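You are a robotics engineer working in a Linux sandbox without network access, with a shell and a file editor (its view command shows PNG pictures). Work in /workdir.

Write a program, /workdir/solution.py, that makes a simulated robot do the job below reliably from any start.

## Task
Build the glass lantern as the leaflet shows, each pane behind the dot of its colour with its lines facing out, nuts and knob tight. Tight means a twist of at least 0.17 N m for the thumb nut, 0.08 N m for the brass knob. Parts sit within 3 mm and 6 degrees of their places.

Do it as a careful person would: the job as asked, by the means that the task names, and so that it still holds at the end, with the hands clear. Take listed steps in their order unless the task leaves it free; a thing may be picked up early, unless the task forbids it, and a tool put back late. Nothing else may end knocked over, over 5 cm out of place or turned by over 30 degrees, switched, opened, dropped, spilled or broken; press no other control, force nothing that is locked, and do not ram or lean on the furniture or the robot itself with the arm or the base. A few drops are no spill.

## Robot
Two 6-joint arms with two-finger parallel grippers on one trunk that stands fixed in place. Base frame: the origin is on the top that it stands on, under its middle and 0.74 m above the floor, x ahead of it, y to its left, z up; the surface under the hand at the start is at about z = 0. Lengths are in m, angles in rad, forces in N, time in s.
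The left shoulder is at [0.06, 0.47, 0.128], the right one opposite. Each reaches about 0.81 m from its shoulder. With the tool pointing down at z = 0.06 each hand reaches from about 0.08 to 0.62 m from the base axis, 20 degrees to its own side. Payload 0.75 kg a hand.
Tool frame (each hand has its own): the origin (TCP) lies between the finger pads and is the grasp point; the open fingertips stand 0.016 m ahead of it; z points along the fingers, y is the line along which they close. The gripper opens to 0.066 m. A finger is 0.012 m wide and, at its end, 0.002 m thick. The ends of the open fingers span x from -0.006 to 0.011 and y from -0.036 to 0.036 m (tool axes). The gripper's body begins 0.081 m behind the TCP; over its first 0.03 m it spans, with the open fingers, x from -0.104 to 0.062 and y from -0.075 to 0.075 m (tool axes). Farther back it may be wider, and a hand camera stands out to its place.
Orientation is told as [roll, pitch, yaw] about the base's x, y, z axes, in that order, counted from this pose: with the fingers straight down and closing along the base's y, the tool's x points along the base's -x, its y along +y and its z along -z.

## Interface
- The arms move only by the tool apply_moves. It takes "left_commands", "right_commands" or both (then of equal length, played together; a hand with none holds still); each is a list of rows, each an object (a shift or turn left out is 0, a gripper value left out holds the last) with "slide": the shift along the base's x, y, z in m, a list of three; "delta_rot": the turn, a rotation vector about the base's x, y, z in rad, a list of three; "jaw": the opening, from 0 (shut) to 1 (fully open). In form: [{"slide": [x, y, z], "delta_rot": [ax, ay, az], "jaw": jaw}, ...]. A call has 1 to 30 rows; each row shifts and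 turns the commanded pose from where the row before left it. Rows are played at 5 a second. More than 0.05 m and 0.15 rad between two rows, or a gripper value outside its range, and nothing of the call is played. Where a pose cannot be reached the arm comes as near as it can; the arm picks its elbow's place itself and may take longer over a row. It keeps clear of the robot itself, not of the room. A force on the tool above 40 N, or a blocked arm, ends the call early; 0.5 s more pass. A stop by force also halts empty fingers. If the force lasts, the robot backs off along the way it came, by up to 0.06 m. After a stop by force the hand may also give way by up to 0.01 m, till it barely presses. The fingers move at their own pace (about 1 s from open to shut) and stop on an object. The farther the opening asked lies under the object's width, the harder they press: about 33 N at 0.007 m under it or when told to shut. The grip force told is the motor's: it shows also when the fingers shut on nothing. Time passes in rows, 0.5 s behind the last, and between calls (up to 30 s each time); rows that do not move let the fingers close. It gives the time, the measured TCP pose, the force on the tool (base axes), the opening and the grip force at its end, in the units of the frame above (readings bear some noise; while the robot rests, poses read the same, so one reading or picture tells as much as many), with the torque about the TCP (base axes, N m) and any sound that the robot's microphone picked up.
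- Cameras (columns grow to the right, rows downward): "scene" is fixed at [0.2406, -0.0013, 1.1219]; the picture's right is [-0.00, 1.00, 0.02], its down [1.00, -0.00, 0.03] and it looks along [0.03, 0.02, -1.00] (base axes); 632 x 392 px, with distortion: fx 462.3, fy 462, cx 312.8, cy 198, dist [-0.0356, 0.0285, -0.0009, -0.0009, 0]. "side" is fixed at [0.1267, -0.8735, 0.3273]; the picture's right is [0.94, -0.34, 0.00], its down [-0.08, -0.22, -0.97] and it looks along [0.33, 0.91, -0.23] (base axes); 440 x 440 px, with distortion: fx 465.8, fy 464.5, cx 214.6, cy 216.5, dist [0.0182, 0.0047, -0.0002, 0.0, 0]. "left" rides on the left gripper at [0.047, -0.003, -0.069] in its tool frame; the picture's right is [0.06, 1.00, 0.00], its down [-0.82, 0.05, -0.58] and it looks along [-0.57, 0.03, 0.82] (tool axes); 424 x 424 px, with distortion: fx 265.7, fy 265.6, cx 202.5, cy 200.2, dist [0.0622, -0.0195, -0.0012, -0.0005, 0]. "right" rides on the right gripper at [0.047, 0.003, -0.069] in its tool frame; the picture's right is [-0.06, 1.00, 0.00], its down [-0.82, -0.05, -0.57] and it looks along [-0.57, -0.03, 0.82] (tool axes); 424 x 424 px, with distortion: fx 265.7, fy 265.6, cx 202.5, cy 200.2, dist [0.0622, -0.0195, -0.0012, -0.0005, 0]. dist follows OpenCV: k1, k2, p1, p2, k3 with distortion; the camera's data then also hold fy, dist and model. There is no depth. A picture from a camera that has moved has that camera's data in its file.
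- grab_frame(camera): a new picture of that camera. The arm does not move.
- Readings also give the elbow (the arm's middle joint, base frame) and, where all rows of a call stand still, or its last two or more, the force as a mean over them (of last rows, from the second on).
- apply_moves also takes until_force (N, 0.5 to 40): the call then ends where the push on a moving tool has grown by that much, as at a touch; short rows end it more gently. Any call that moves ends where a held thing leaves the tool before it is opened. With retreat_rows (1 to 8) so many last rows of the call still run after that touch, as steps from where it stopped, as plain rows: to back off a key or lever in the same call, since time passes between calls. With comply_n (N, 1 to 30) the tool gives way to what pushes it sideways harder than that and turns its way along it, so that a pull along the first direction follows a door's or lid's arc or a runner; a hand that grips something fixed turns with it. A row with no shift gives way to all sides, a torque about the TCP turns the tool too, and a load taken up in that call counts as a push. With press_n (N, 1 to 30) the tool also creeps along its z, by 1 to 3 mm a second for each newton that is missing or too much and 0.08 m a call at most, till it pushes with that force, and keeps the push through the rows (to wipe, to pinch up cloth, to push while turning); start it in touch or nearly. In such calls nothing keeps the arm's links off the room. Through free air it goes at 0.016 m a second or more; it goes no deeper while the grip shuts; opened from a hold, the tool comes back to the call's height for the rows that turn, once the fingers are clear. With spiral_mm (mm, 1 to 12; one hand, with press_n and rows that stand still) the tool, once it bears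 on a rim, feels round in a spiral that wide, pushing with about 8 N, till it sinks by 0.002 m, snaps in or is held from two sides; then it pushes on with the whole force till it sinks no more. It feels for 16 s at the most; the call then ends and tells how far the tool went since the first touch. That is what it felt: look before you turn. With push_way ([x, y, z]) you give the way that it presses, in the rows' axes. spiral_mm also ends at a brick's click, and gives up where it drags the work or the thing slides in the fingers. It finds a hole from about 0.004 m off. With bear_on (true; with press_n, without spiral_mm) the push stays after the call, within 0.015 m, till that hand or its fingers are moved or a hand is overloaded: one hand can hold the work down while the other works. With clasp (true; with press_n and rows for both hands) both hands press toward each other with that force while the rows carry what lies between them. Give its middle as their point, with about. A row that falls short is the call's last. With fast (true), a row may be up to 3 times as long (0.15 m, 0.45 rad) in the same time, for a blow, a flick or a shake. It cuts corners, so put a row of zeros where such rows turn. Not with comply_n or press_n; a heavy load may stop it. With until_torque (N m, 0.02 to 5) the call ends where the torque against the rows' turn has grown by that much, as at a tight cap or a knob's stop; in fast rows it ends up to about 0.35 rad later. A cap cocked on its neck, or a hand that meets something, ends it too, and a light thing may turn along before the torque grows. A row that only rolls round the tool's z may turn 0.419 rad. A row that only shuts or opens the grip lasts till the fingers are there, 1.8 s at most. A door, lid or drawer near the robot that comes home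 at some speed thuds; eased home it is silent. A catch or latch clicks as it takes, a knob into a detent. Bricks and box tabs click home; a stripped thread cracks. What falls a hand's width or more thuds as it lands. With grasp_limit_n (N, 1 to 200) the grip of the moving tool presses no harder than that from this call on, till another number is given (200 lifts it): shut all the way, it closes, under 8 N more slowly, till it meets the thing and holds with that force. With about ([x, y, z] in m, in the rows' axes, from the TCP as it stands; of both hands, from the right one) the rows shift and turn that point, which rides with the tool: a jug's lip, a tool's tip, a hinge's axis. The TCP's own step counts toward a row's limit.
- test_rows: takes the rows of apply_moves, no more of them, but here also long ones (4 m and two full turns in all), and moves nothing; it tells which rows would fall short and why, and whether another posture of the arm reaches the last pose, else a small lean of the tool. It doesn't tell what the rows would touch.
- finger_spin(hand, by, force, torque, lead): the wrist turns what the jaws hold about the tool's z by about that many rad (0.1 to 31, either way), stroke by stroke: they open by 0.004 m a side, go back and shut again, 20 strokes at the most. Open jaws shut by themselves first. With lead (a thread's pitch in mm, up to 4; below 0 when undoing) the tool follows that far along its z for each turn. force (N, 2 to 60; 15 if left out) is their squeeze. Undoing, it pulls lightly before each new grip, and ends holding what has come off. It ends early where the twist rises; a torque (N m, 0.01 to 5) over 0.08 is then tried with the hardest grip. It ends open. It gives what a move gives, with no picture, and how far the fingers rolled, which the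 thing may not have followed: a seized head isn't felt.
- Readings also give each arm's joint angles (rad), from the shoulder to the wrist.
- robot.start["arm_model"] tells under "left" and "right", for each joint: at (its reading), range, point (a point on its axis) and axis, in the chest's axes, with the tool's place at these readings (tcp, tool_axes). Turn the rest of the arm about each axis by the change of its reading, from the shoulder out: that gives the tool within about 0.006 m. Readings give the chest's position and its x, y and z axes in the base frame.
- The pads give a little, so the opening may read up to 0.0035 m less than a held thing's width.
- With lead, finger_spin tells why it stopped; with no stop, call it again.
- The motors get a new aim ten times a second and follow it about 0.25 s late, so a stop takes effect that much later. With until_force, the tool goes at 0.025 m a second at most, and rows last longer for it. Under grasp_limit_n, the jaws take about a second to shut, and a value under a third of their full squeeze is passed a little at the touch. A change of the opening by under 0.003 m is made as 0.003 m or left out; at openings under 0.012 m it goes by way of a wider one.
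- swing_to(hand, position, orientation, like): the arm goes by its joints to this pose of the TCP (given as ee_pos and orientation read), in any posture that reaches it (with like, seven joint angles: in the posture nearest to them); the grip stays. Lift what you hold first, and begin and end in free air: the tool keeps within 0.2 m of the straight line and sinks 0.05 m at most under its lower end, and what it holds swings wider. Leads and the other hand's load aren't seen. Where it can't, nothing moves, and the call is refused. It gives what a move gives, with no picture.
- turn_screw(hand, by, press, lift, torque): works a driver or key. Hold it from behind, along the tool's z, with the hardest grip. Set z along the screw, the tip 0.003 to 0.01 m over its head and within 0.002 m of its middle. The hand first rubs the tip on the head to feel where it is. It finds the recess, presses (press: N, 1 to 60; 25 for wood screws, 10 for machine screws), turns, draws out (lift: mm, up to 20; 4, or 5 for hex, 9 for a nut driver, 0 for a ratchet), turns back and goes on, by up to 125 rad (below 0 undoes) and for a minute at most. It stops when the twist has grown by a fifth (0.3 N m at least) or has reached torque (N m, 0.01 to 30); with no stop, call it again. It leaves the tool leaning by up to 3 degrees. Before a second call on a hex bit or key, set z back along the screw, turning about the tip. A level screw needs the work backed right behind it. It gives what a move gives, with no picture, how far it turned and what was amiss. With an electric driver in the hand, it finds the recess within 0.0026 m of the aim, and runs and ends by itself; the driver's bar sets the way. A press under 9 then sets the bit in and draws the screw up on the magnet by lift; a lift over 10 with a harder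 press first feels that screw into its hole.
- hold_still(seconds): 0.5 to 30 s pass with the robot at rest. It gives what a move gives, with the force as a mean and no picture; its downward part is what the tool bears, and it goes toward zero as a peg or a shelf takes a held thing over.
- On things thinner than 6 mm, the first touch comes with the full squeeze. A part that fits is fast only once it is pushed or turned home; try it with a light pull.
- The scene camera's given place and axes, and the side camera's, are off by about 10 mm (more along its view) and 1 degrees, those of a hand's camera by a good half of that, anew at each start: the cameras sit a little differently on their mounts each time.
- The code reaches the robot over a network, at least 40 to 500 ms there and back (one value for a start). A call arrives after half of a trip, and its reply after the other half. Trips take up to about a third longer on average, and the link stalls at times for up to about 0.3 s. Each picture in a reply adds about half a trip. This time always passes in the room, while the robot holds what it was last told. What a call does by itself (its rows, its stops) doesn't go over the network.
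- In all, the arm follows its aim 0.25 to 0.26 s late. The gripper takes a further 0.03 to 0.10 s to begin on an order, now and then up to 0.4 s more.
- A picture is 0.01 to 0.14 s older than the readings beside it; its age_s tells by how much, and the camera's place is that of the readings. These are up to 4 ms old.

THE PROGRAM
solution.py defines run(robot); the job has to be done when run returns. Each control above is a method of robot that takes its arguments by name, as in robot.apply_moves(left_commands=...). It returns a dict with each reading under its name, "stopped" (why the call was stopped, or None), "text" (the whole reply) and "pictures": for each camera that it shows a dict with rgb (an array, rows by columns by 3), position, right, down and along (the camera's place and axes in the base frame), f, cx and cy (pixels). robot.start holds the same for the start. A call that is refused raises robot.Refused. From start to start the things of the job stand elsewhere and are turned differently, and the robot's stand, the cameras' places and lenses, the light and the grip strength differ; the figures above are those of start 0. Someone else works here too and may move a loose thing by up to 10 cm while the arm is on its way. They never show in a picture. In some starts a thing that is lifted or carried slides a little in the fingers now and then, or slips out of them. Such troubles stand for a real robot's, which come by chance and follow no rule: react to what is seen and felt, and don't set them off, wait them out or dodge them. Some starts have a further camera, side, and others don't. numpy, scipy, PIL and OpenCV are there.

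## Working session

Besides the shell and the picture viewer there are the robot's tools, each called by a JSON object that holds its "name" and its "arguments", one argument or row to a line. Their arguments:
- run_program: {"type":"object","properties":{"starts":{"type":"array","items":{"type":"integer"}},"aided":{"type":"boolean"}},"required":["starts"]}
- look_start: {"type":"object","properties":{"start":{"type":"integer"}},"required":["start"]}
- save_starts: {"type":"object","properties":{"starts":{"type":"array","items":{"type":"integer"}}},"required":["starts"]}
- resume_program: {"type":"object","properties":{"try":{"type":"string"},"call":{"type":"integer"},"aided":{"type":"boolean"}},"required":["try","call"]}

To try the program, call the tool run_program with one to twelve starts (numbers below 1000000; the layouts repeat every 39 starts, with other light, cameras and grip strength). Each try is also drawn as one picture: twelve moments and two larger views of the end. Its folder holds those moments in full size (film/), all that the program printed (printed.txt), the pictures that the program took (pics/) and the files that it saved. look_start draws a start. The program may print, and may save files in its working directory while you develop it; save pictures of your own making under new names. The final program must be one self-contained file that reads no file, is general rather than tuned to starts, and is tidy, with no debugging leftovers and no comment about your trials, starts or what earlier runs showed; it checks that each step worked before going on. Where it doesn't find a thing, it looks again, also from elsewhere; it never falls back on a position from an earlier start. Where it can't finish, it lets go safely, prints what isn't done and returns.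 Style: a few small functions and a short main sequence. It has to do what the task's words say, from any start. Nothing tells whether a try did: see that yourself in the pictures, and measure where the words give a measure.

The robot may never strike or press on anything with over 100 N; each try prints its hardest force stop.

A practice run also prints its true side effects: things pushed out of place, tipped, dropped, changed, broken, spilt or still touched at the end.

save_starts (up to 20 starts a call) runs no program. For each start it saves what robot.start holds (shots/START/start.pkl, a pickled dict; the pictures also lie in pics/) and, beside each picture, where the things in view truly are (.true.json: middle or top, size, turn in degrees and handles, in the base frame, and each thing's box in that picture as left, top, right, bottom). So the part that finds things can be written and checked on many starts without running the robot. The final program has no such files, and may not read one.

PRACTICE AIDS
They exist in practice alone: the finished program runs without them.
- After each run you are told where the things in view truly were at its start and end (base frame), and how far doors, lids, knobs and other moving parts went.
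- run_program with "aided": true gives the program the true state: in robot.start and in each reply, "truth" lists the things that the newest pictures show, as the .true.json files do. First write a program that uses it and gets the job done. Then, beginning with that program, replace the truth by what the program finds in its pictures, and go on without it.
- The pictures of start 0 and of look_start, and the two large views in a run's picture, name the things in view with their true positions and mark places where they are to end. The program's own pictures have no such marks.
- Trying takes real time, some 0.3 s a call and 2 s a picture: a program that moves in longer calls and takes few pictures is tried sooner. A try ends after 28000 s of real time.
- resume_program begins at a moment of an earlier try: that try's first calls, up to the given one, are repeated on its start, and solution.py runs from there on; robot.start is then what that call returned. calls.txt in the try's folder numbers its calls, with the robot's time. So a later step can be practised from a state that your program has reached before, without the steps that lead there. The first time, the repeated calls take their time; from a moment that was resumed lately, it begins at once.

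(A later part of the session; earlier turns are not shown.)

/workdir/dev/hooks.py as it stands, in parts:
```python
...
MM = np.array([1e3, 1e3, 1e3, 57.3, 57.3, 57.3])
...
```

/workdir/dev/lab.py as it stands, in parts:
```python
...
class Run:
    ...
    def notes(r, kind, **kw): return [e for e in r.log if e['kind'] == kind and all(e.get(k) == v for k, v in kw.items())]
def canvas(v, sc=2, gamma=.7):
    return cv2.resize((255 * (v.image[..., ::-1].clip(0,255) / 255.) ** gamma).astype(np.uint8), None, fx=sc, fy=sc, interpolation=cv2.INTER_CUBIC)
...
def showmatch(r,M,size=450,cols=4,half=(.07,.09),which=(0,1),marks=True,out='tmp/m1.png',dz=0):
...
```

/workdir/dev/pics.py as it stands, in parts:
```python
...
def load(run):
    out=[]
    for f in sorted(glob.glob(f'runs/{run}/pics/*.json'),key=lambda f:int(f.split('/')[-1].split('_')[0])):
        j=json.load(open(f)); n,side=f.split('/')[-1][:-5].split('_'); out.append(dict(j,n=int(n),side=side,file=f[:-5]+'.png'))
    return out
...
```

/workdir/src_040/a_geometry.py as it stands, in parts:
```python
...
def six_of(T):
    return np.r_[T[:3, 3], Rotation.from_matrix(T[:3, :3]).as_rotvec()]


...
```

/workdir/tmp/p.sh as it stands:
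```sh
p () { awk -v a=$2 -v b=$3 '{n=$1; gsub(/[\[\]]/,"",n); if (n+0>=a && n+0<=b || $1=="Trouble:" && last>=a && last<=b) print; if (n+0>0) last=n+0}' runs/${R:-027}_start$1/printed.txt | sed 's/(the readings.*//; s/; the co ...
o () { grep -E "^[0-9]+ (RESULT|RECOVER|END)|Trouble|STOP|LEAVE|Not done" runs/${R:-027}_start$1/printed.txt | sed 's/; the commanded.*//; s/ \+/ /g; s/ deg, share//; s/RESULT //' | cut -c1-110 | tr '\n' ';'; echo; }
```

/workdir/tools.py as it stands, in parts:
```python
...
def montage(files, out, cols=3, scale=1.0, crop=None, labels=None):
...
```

```bash
cd /workdir; . tmp/p.sh; export R=040; W=150 p 225 1453 1628 | grep -v "plan none"; cat > tmp/a.py <<'E'
from dev.lab import *
r=Run('040_start225'); ims=[];F=[]
for e in r.notes('view'):
    if 1455<=e['call']<=1630 and e['side']=='right':
        v=Vw(r,e); ims.append(canvas(v,.7)); F.append('%d %s'%(e['call'],e['tag']))
print(F)
montage((ims[:10]+ims[-8:]),'tmp/m1.png',6,labels=F[:10]+F[-8:])
E
./py tmp/a.py
```

```text
 1453 M leave 0.94/213 L 0.94/320 off 0 -1.0 -0.6 0 tilt 0 0 | part 0 -0.1 -1.2
1453 RESULT cap [-0. -1. -0.6] 0 deg, share 0.94
1453 ---- knob
 1453 plan knob right cost 0.21 lean 0.00 q5 -1.77 -> -0.08 (0.2s)
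 1456 loose/take knob 0.90 n[50] 0.9 -0.1 0.3 0 0 0
 1459 loose/close_in knob 0.94 n[50] 0.5 -0.2 0.5 0 0 0
 1462 loose/close_in knob 0.88 n[54] -0.4 -0.1 0.2 0 0 0
 1463 grip knob opening 0.0238 off 0.3 0.7 1.8 
 1466 WATCH left d 0.252 dip 0.29 skew -1.00 along -0.92 lean 0.91 (3.9s)
 1468 M hover 0.82/85 L 0.90/458 off 1.6 0.1 37.4 0 tilt 0.8 -1.7 | part -0.1 0.1 -1.2
 1471 M line_up 0.81/88 L 0.91/419 off -2.4 -0.4 9.5 0 tilt -0.2 0 | part 0 -0.1 -0.3
 1474 M line_up 0.74/88 L 0.89/408 off -1.1 0.2 5.7 0 tilt 0.7 -1.5 | part 0.4 0 -1.8
 1477 M line_up 0.82/90 L 0.73/422 off 1.2 -1.4 11.6 0 tilt 0.6 -1.4 | part 0.7 0.3 0.2
 1480 M line_up 0.85/88 L 0.72/456 off 1.7 -2.3 12.6 0 tilt 0.1 -0.3 | part -0.1 -0.1 -0.4
 1483 M line_up 0.85/91 L 0.72/482 off 0.5 -1.7 13.6 0 tilt 0.3 0.1 | part -0.1 0.2 0.2
 1486 M line_up 0.84/91 L 0.74/494 off 1.4 -2.1 12.1 0 tilt 0.3 -0.5 | part 0.2 -0.1 0
 1489 M line_up 0.83/90 L 0.74/506 off 0.6 -2.3 12.1 0 tilt 0 -0.1 | part 0.1 -0.1 0
 1492 M line_up 0.81/89 L 0.71/510 off 0.6 -1.7 13.6 0 tilt 0 0.5 | part -0.1 0 0
 1495 M line_up 0.80/91 L 0.74/515 off -0.2 -0.5 12.2 0 tilt 0 0.3 | part -0.1 0.1 0
 1495 LINED probe [0. 0.] off [-0.16 -0.52 4.21] turn 0 tilt [0. 0.3] [ 8.2 19.1 6.1]
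 1498 roll 5.21 did 5.21 moved [ 0.2 -0.5 -0.9] torque 0.05 [2.6 5.7 9.4] 0.0238
 1500 M start_thread 0.73/90 L 0.73/523 off 2.1 -2.1 11.4 0 tilt 3.6 2.5 | part -0.1 -0.9 0.3
 1502 roll -5.21 did -5.20 moved [0.4 0.6 1.2] torque -0.01 [ 4.6 10.7 4.5] 0.0238
 1505 M line_up 0.81/89 L 0.76/511 off 1.3 -2.0 11.4 0 tilt -0.2 0.2 | part 0.1 -0.3 0.3
 1508 M line_up 0.80/88 L 0.76/511 off 1.3 -1.6 11.7 0 tilt 0.1 0.2 | part -0.2 0 -0.1
 1511 M line_up 0.77/90 L 0.76/515 off 1.1 -1.5 11.2 0 tilt 0.2 0.3 | part -0.1 0 0
 1514 M line_up 0.81/91 L 0.75/520 off 1.3 -1.5 11.8 0 tilt 0 0.3 | part 0.1 0.2 0.4
 1517 M line_up 0.81/90 L 0.74/524 off 0 -1.1 11.8 0 tilt 0.1 0 | part 0 -0.1 -0.2
 1517 LINED probe [0. 0.] off [ 0.03 -1.14 3.79] turn 0 tilt [ 0.1 -0. ] [ 6.8 18.7 4.2]
 1520 roll 5.21 did 5.21 moved [-0.1 -1.3 -0.7] torque 0.01 [-1.7 -6. 2.6] 0.0238
 1522 M start_thread 0.80/91 L 0.73/522 off 0.1 -1.3 11.0 0 tilt 1.9 -0.3 | part -0.1 -0.1 0.4
 1524 roll -5.21 did -5.20 moved [-0.1 -0.2 0.6] torque -0.04 [-0.2 -2.2 -5.4] 0.0238
 1527 M line_up 0.84/90 L 0.73/522 off -0.2 -0.7 12.0 0 tilt 0 -0.3 | part -0.2 -0.2 -0.4
 1527 LINED probe [0. 0.] off [-0.19 -0.69 4.02] turn 0 tilt [ 0. -0.3] [1.1 1.2 4.7]
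 1530 roll 5.21 did 5.20 moved [-0.2 -0.7 -0.8] torque 0.02 [-0.5 -0.7 4.8] 0.0238
 1532 M start_thread 0.78/91 L 0.75/524 off 0.2 -1.1 9.9 0 tilt 1.8 -0.6 | part 0 0.2 1.0
 1534 roll -5.20 did -5.20 moved [ 0.1 -0.4 0.9] torque -0.05 [ 0.6 3.2 -0.3] 0.0238
 1537 M line_up 0.78/90 L 0.71/511 off 0.2 0.4 10.4 0 tilt 0.2 0 | part 0 0 0.1
 1537 LINED probe [0. 1.] off [0.15 0.39 2.42] turn 0 tilt [ 0.2 -0. ] [1.1 2.4 4.6]
 1540 roll 5.21 did 5.21 moved [ 0.4 -1.1 -1.3] torque 0.02 [ 2.2 5. 10.1] 0.0238
 1542 M start_thread 0.76/88 L 0.76/510 off 0.7 -0.8 8.4 0 tilt 1.0 -0.2 | part 0 -0.3 0.3
 1544 roll -5.21 did -5.19 moved [ 0.1 -0.2 1.2] torque -0.03 [2.7 8.9 2.6] 0.0238
 1547 M line_up 0.75/88 L 0.73/519 off 0.3 -1.9 11.4 0 tilt -0.3 1.0 | part -0.2 -0.1 0.2
 1547 LINED probe [-0. -1.] off [ 0.28 -1.85 3.41] turn 0 tilt [-0.3 1. ] [ 6.5 17.3 8.4]
 1550 roll 5.21 did 5.21 moved [-0.5 -1.1 -1.5] torque 0.02 [ 0.5 -0.4 5. ] 0.0238
 1552 M start_thread 0.76/89 L 0.74/518 off 0.6 -2.1 9.3 0 tilt 0.2 -1.4 | part -0.2 -0.1 1.9
 1554 roll -5.21 did -5.20 moved [-0.1 -0.2 0.1] torque -0.01 [1.8 5.4 0.1] 0.0238
 1557 M line_up 0.77/87 L 0.75/513 off -1.0 0.4 9.0 0 tilt 0 -0.6 | part 0.5 -0.1 -0.9
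 1560 M line_up 0.80/86 L 0.72/518 off 0.5 -0.4 10.9 0 tilt 0.4 -1.0 | part 0.4 0 0.4
 1560 LINED probe [1. 0.] off [ 0.52 -0.41 2.94] turn 0 tilt [ 0.4 -1. ] [0.6 3.4 4.6]
 1563 roll 5.21 did 5.21 moved [-0.6 -1.2 -0.9] torque 0.06 [-0.9 0. 4.7] 0.0238
 1565 M start_thread 0.82/87 L 0.76/498 off 0.6 -0.5 7.1 0 tilt 0.6 -0.2 | part -0.3 -0.2 0.5
 1567 roll -5.21 did -5.20 moved [-0.1 0.8 1. ] torque -0.05 [ 3.4 11.3 3.8] 0.0238
 1570 M line_up 0.74/88 L 0.72/518 off -0.3 -0.5 13.0 0 tilt -0.2 0.2 | part -0.3 -0.2 0.3
 1573 M line_up 0.77/87 L 0.71/518 off -0.2 0.5 14.2 0 tilt 0.5 -0.5 | part 0.4 0.1 -0.2
 1576 M line_up 0.75/87 L 0.71/518 off 0.3 1.2 12.6 0 tilt 0.3 -0.5 | part -0.1 0.1 -0.3
 1579 M line_up 0.77/86 L 0.70/516 off 0.3 -1.2 12.7 0 tilt 0.1 0 | part 0 0 0
 1582 M line_up 0.75/87 L 0.73/515 off 0.4 -1.1 11.0 0 tilt 0.2 -0.1 | part 0 0.1 -0.1
 1585 M line_up 0.75/87 L 0.69/514 off 0.6 -1.3 11.1 0 tilt 0.2 -0.1 | part 0.1 0 0.3
 1588 M line_up 0.75/86 L 0.73/523 off 1.4 -2.1 16.8 0 tilt -0.2 1.5 | part -0.5 -0.2 -0.4
 1591 M line_up 0.72/87 L 0.70/523 off 1.4 -1.9 16.8 0 tilt 0.3 0.7 | part -0.3 -0.1 -0.2
 1594 M line_up 0.75/87 L 0.73/522 off 1.5 -1.8 16.9 0 tilt 0.2 0.6 | part -0.3 -0.2 0
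 1597 M line_up 0.80/83 L 0.69/522 off 0.2 -1.6 17.3 0 tilt -0.3 1.5 | part -0.5 -0.1 0.3
 1600 M line_up 0.83/83 L 0.73/527 off 0.8 -1.0 17.8 0 tilt 0.1 1.0 | part -0.4 -0.2 0.1
 1603 M line_up 0.81/83 L 0.74/528 off 0.1 -0.7 18.2 0 tilt 0.4 1.4 | part -0.4 -0.2 0.3
 1603 LINED probe [-1. 0.] off [ 0.12 -0.7 10.24] turn 0 tilt [0.4 1.4] [ 5.6 13.4 13.7]
 [1605] STOP apply_moves stopped in row 11 (right hand): the torque grew by the amount asked
 1605 roll 5.21 did 1.21 moved [ 5.8 -4.3 -2.1] torque -0.06 [1.5 2.7 3.2] 0.0228
 1607 M start_thread 0.38/40 L 0.69/542 off 9.4 -18.1 12.2 0 tilt 11.6 6.2 | part 0.3 -0.7 3.1
 1607 held/start_thread knob 0.58 n[21, 7] -5.3 4.8 9.8 23.1 25.0 6.0
 1607 M start_thread 0.71/28 L 0.69/538 off 12.6 -11.4 21.7 0 tilt 15.5 42.7 | part -0.2 0.2 -0.2
 1608 roll -1.21 did -1.19 moved [-0.7 1.3 -0.7] torque -0.02 [1.2 1.2 0.8] 0.0228
Trouble: the knob has tipped in the fingers
1608 RECOVER
1612 ---- knob
Trouble: the knob has tipped in the fingers
1612 RECOVER
 1618 held/set_down knob 0.66 n[37] -1.1 0 -2.4 4.1 1.1 -0.1
 1621 FEEL False 4.3 3.0 42.8 -0.2 -2.0 0.6 [-5.3 -4.8 5.4]
 1622 held/set_down knob 0.66 n[37] 0 0.1 0.3 0.2 0.1 0
 1625 FEEL False 6.6 1.2 41.4 0 -1.8 -0.2 [-11.4 -15.5 4. ]
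 1628 loose/set_down knob 0.50 n[43] -13.8 -7.7 4.8 0 0 0
Trouble: the knob did not stay where it was set down
1628 RECOVER
['1456 take', '1459 see_loose', '1462 see_loose', '1467 both_views', '1470 both_views', '1473 both_views', '1476 both_views', '1479 both_views', '1482 both_views', '1485 both_views', '1488 both_views', '1491 both_views', '1494 both_views', '1499 both_views', '1504 both_views', '1507 both_views', '1510 both_views', '1513 both_views', '1516 both_views', '1521 both_views', '1526 both_views', '1531 both_views', '1536 both_views', '1541 both_views', '1546 both_views', '1551 both_views', '1556 both_views', '1559 both_views', '1564 both_views', '1569 both_views', '1572 both_views', '1575 both_views', '1578 both_views', '1581 both_views', '1584 both_views', '1587 both_views', '1590 both_views', '1593 both_views', '1596 both_views', '1599 both_views', '1602 both_views', '1606 both_views', '1618 set_down', '1622 set_down', '1628 see_loose']
```

```bash
cd /workdir; cat > tmp/a.py <<'E'
from dev.lab import *
r=Run('040_start225')
M=[m for m in r.notes('match') if m['call'] in (1468,1471,1474,1477,1495,1500,1565,1603)]
showmatch(r,M,size=400,cols=4,half=(.045,.045),marks=True)
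for m in r.notes('match'):
    if m['call'] in (1453,1468,1471,1474,1477,1480,1495,1565,1603):
        d={k:T for k,T,st in m['after'] if k in('cap','ring','knob')}; print(m['call'], 'cap in ring', (six_of(inv(d['ring'])@d['cap'])*MM).round(1), 'ring', (d['ring'][:3,3]*1e3).round(1))
E
./py tmp/a.py
```

```text
1453 cap in ring [  0.9   0.5   2.6  -0.    0.  120. ] ring [227.7 -35.9 124.6]
1468 cap in ring [  0.6   0.8   3.2  -0.   -0.  120. ] ring [227.6 -36.  124.6]
1471 cap in ring [  0.5   1.1   3.2  -0.   -0.  120. ] ring [227.2 -36.1 124.6]
1474 cap in ring [  1.3   0.    3.2  -0.   -0.  120. ] ring [227.9 -35.6 124.8]
1477 cap in ring [  2.3  -0.3   3.2  -0.   -0.  120. ] ring [227.6 -35.9 124.6]
1480 cap in ring [  2.3  -3.4   3.2  -0.   -0.  120. ] ring [227.7 -35.6 124.4]
1495 cap in ring [ -1.8 -10.9   3.2  -0.   -0.  120. ] ring [227.4 -35.6 124.6]
1565 cap in ring [ -0.8 -23.3   3.2  -0.   -0.  120. ] ring [227.3 -35.9 124.4]
1603 cap in ring [  7.7 -43.3   3.2  -0.   -0.  120. ] ring [227.6 -35.9 124.6]
```

View /workdir/tmp/m1.png

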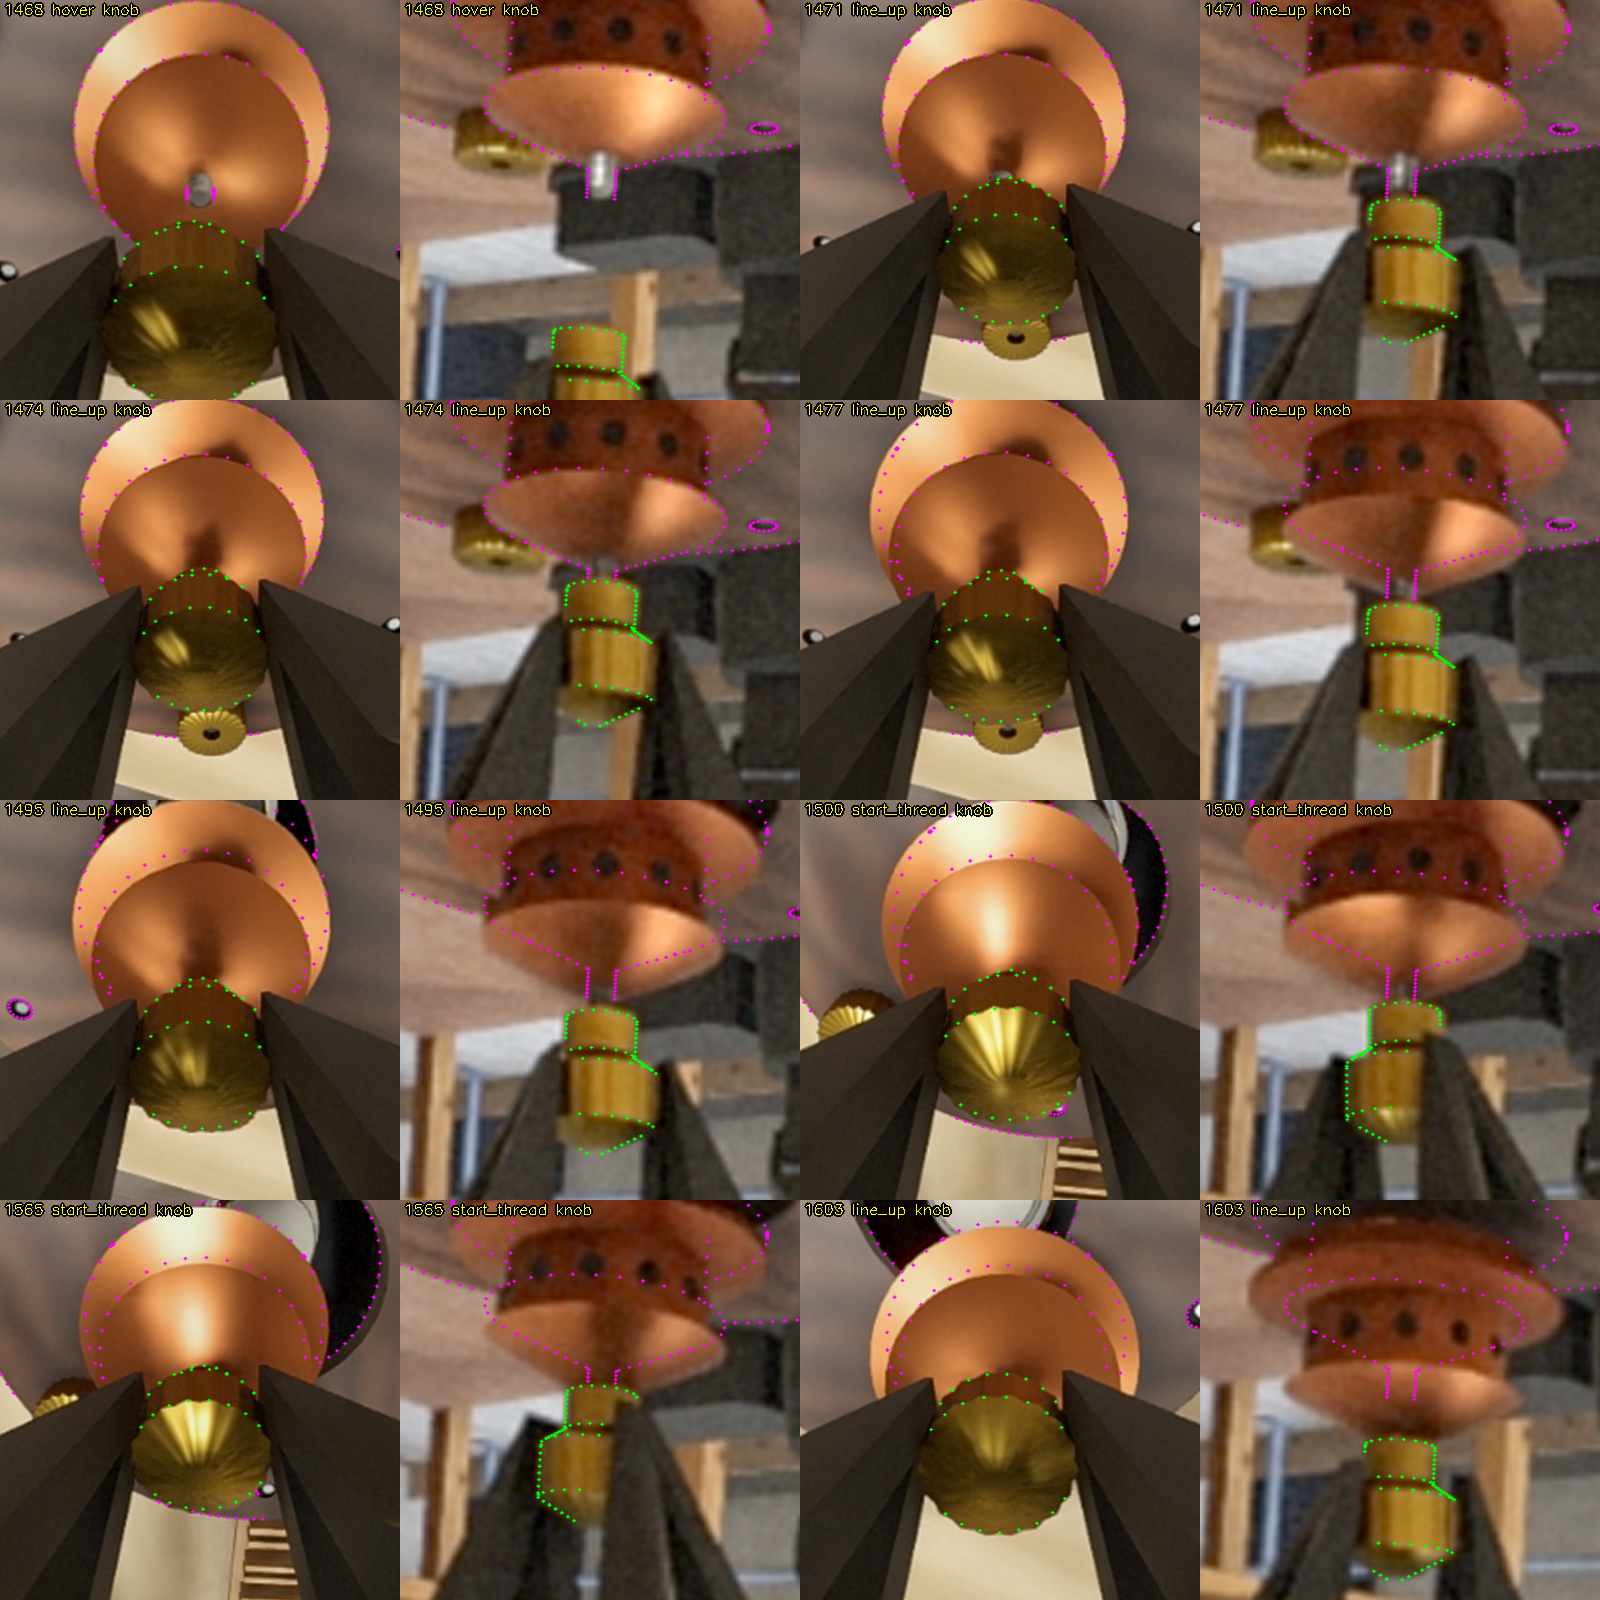

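```bash
cd /workdir; cat > tmp/a.py <<'E'
import pickle, glob, numpy as np, collections
from solution import *
np.set_printoptions(precision=1,suppress=True,linewidth=170)
H=collections.defaultdict(list)
for d in sorted(glob.glob('runs/039*')+glob.glob('runs/040*')):
    L=pickle.load(open(d+'/log.pkl','rb'))['log']; prev=None; k=0
    for m in L:
        if m['kind']!='match': continue
        if m['tag']=='line_up':
            if prev and prev['call']==m['call']: continue
            k=k+1 if prev and prev['tag']=='line_up' else 0
            T=m['after'][m['index']][1]; s=(inv(m['seat'])@T)[:3,3]*1e3; g=s[2]-m['entry']*1e3
            if not (d.endswith('225') and m['call']>1474): H[m['what'],min(k,1)].append(g)
            if g<0.3 and m['what'] in('nut','knob'): print(d[-3:],m['call'],m['what'],k,s[:2],'%.1f'%g)
        prev=m
for k in sorted(H): print(k,len(H[k]),np.percentile(H[k],[0,5,25,50,75,95,100]))
E
./py tmp/a.py; . tmp/p.sh; export R=040; n=$(grep -B1 "nut has slipped" runs/040_start229/printed.txt | head -1 | awk '{print $1}' | tr -d '[]'); W=150 p 229 $((n-22)) $((n+22)) | grep -v plan; cat > tmp/b.py <<'E'
from dev.lab import *
r=Run('040_start225')
for c in range(1464,1481):
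    n,kw,q=r.replies[c]
    if n=='apply_moves' and 'right_commands' in kw: print(c,np.round(q['right_ft_force'],1),np.round(q['right_ee_pos'],4),[round(x['slide'][2]*1e3,1) for x in kw['right_commands']], np.round(np.sum([x['slide'] for x in kw['right_commands']],0)*1e3,1))
E
./py tmp/b.py
```

```text
215 1337 nut 2 [ 1.4 -0.8] -0.1
218 984 nut 0 [0.2 0.3] -1.7
218 1204 nut 3 [0.3 0.7] -0.3
222 1076 nut 0 [-0.5  0.1] -1.5
225 1474 knob 1 [-1.1  0.2] -2.3
227 1401 nut 0 [ 0.8 -0.5] -1.3
229 1300 nut 0 [ 0.2 -0.5] -0.7
('candle', 0) 20 [-0.8  1.   2.9  3.3  3.9  6.1  7.1]
('candle', 1) 23 [1.3 1.5 2.  3.3 4.  5.2 5.7]
('cap', 0) 20 [0.6 0.7 3.1 3.7 4.6 5.9 9. ]
('cap', 1) 9 [0.8 0.9 2.1 2.3 4.  5.  5.4]
('cup', 0) 20 [2.2 2.8 3.4 3.7 4.4 5.  6. ]
('cup', 1) 10 [1.8 2.2 3.  3.8 4.4 5.6 5.8]
('knob', 0) 20 [1.5 2.5 3.  4.  4.9 5.9 6.4]
('knob', 1) 21 [-2.3  0.6  1.8  3.1  4.2  6.4  8.5]
('nut', 0) 61 [-1.7 -0.7  2.3  3.3  4.1  6.2  9.4]
('nut', 1) 53 [-0.3  0.5  2.6  3.5  5.1  8.6  9.8]
('pane', 0) 133 [-0.4  1.2  2.9  4.4  5.8  7.7  9.9]
('pane', 1) 282 [-2.3  0.8  2.9  4.1  5.1  6.8  9.3]
('post', 0) 134 [-2.7  1.4  2.9  3.7  4.6  6.8 11.7]
('post', 1) 180 [-1.9  2.2  3.2  3.8  4.4  5.8 13.2]
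('ring', 0) 29 [-0.6  1.2  2.6  4.   5.5  7.1  8.1]
('ring', 1) 38 [-0.2  0.2  2.7  3.7  5.1  7.   7.5]
 1175 TIGHT False push 0 did 4.80/4.81 moved 0.3 0 -0.3 w 22.4 M 9 11 13 13 9 6 10 11 10 11 9 4 8 9 4 6 9 8 5 5 3 10 7 12 13
 1182 M close_in 0.72/102 L 0.80/265 off 0.7 0.3 -0.7 0 tilt 0 0 | part 0.2 -0.1 -0.7
 1183 grip nut opening 0.0224 off 1.4 0.2 0.5 h -0.7
 1189 TIGHT None push 0 did 0.69/5.51 moved 7.2 0.3 1.9 w 19.6 M 26 27 22 6 7
Trouble: the nut has slipped from the fingers
1189 RECOVER
1464 [ 1.   1.3 -7.6] [ 0.4673 -0.1958  0.0818] [np.float64(33.0), np.float64(10.0), np.float64(10.0), np.float64(10.0), np.float64(10.0), np.float64(6.0), np.float64(3.0), np.float64(1.0), 0.0] [ 2.4  2.3 83.2]
1465 [-1.9 -7.2  0.2] [ 0.2268 -0.0284  0.2265] [np.float64(28.3), np.float64(29.7), np.float64(29.7), np.float64(29.6), np.float64(8.8), np.float64(20.0), np.float64(-5.9), np.float64(-0.4), np.float64(-0.4), np.float64(-0.3), np.float64(-0.2), np.float64(-0.0), np.float64(0.1), np.float64(-13.2), np.float64(0.1), np.float64(0.1), np.float64(-5.3), 0.0] [-243.7  166.6  120.5]
1469 [ 7.9 20.9  5.5] [ 0.2267 -0.0314  0.1977] [np.float64(-8.5), np.float64(-3.5), np.float64(-3.5), np.float64(-3.5), np.float64(-3.5), np.float64(2.3), np.float64(7.9), 0.0] [ -0.2  -5.9 -12.4]
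1472 [ 7.5 19.4  6.3] [ 0.2264 -0.0307  0.1958] [np.float64(-11.3), np.float64(3.5), np.float64(3.5), np.float64(-9.1), np.float64(9.2), 0.0] [-1.2  2.3 -4.1]
1475 [0.2 2.7 4.3] [ 0.2286 -0.0303  0.2011] [np.float64(-7.6), np.float64(3.5), np.float64(3.5), np.float64(3.5), np.float64(-4.0), np.float64(-9.1), 0.0] [  3.2   1.4 -10.2]
1478 [ 5.  12.4  4.6] [ 0.2274 -0.0313  0.2023] [np.float64(7.2), np.float64(2.7), np.float64(2.7), np.float64(-8.9), np.float64(6.7), 0.0] [-1.  -3.  10.4]
```

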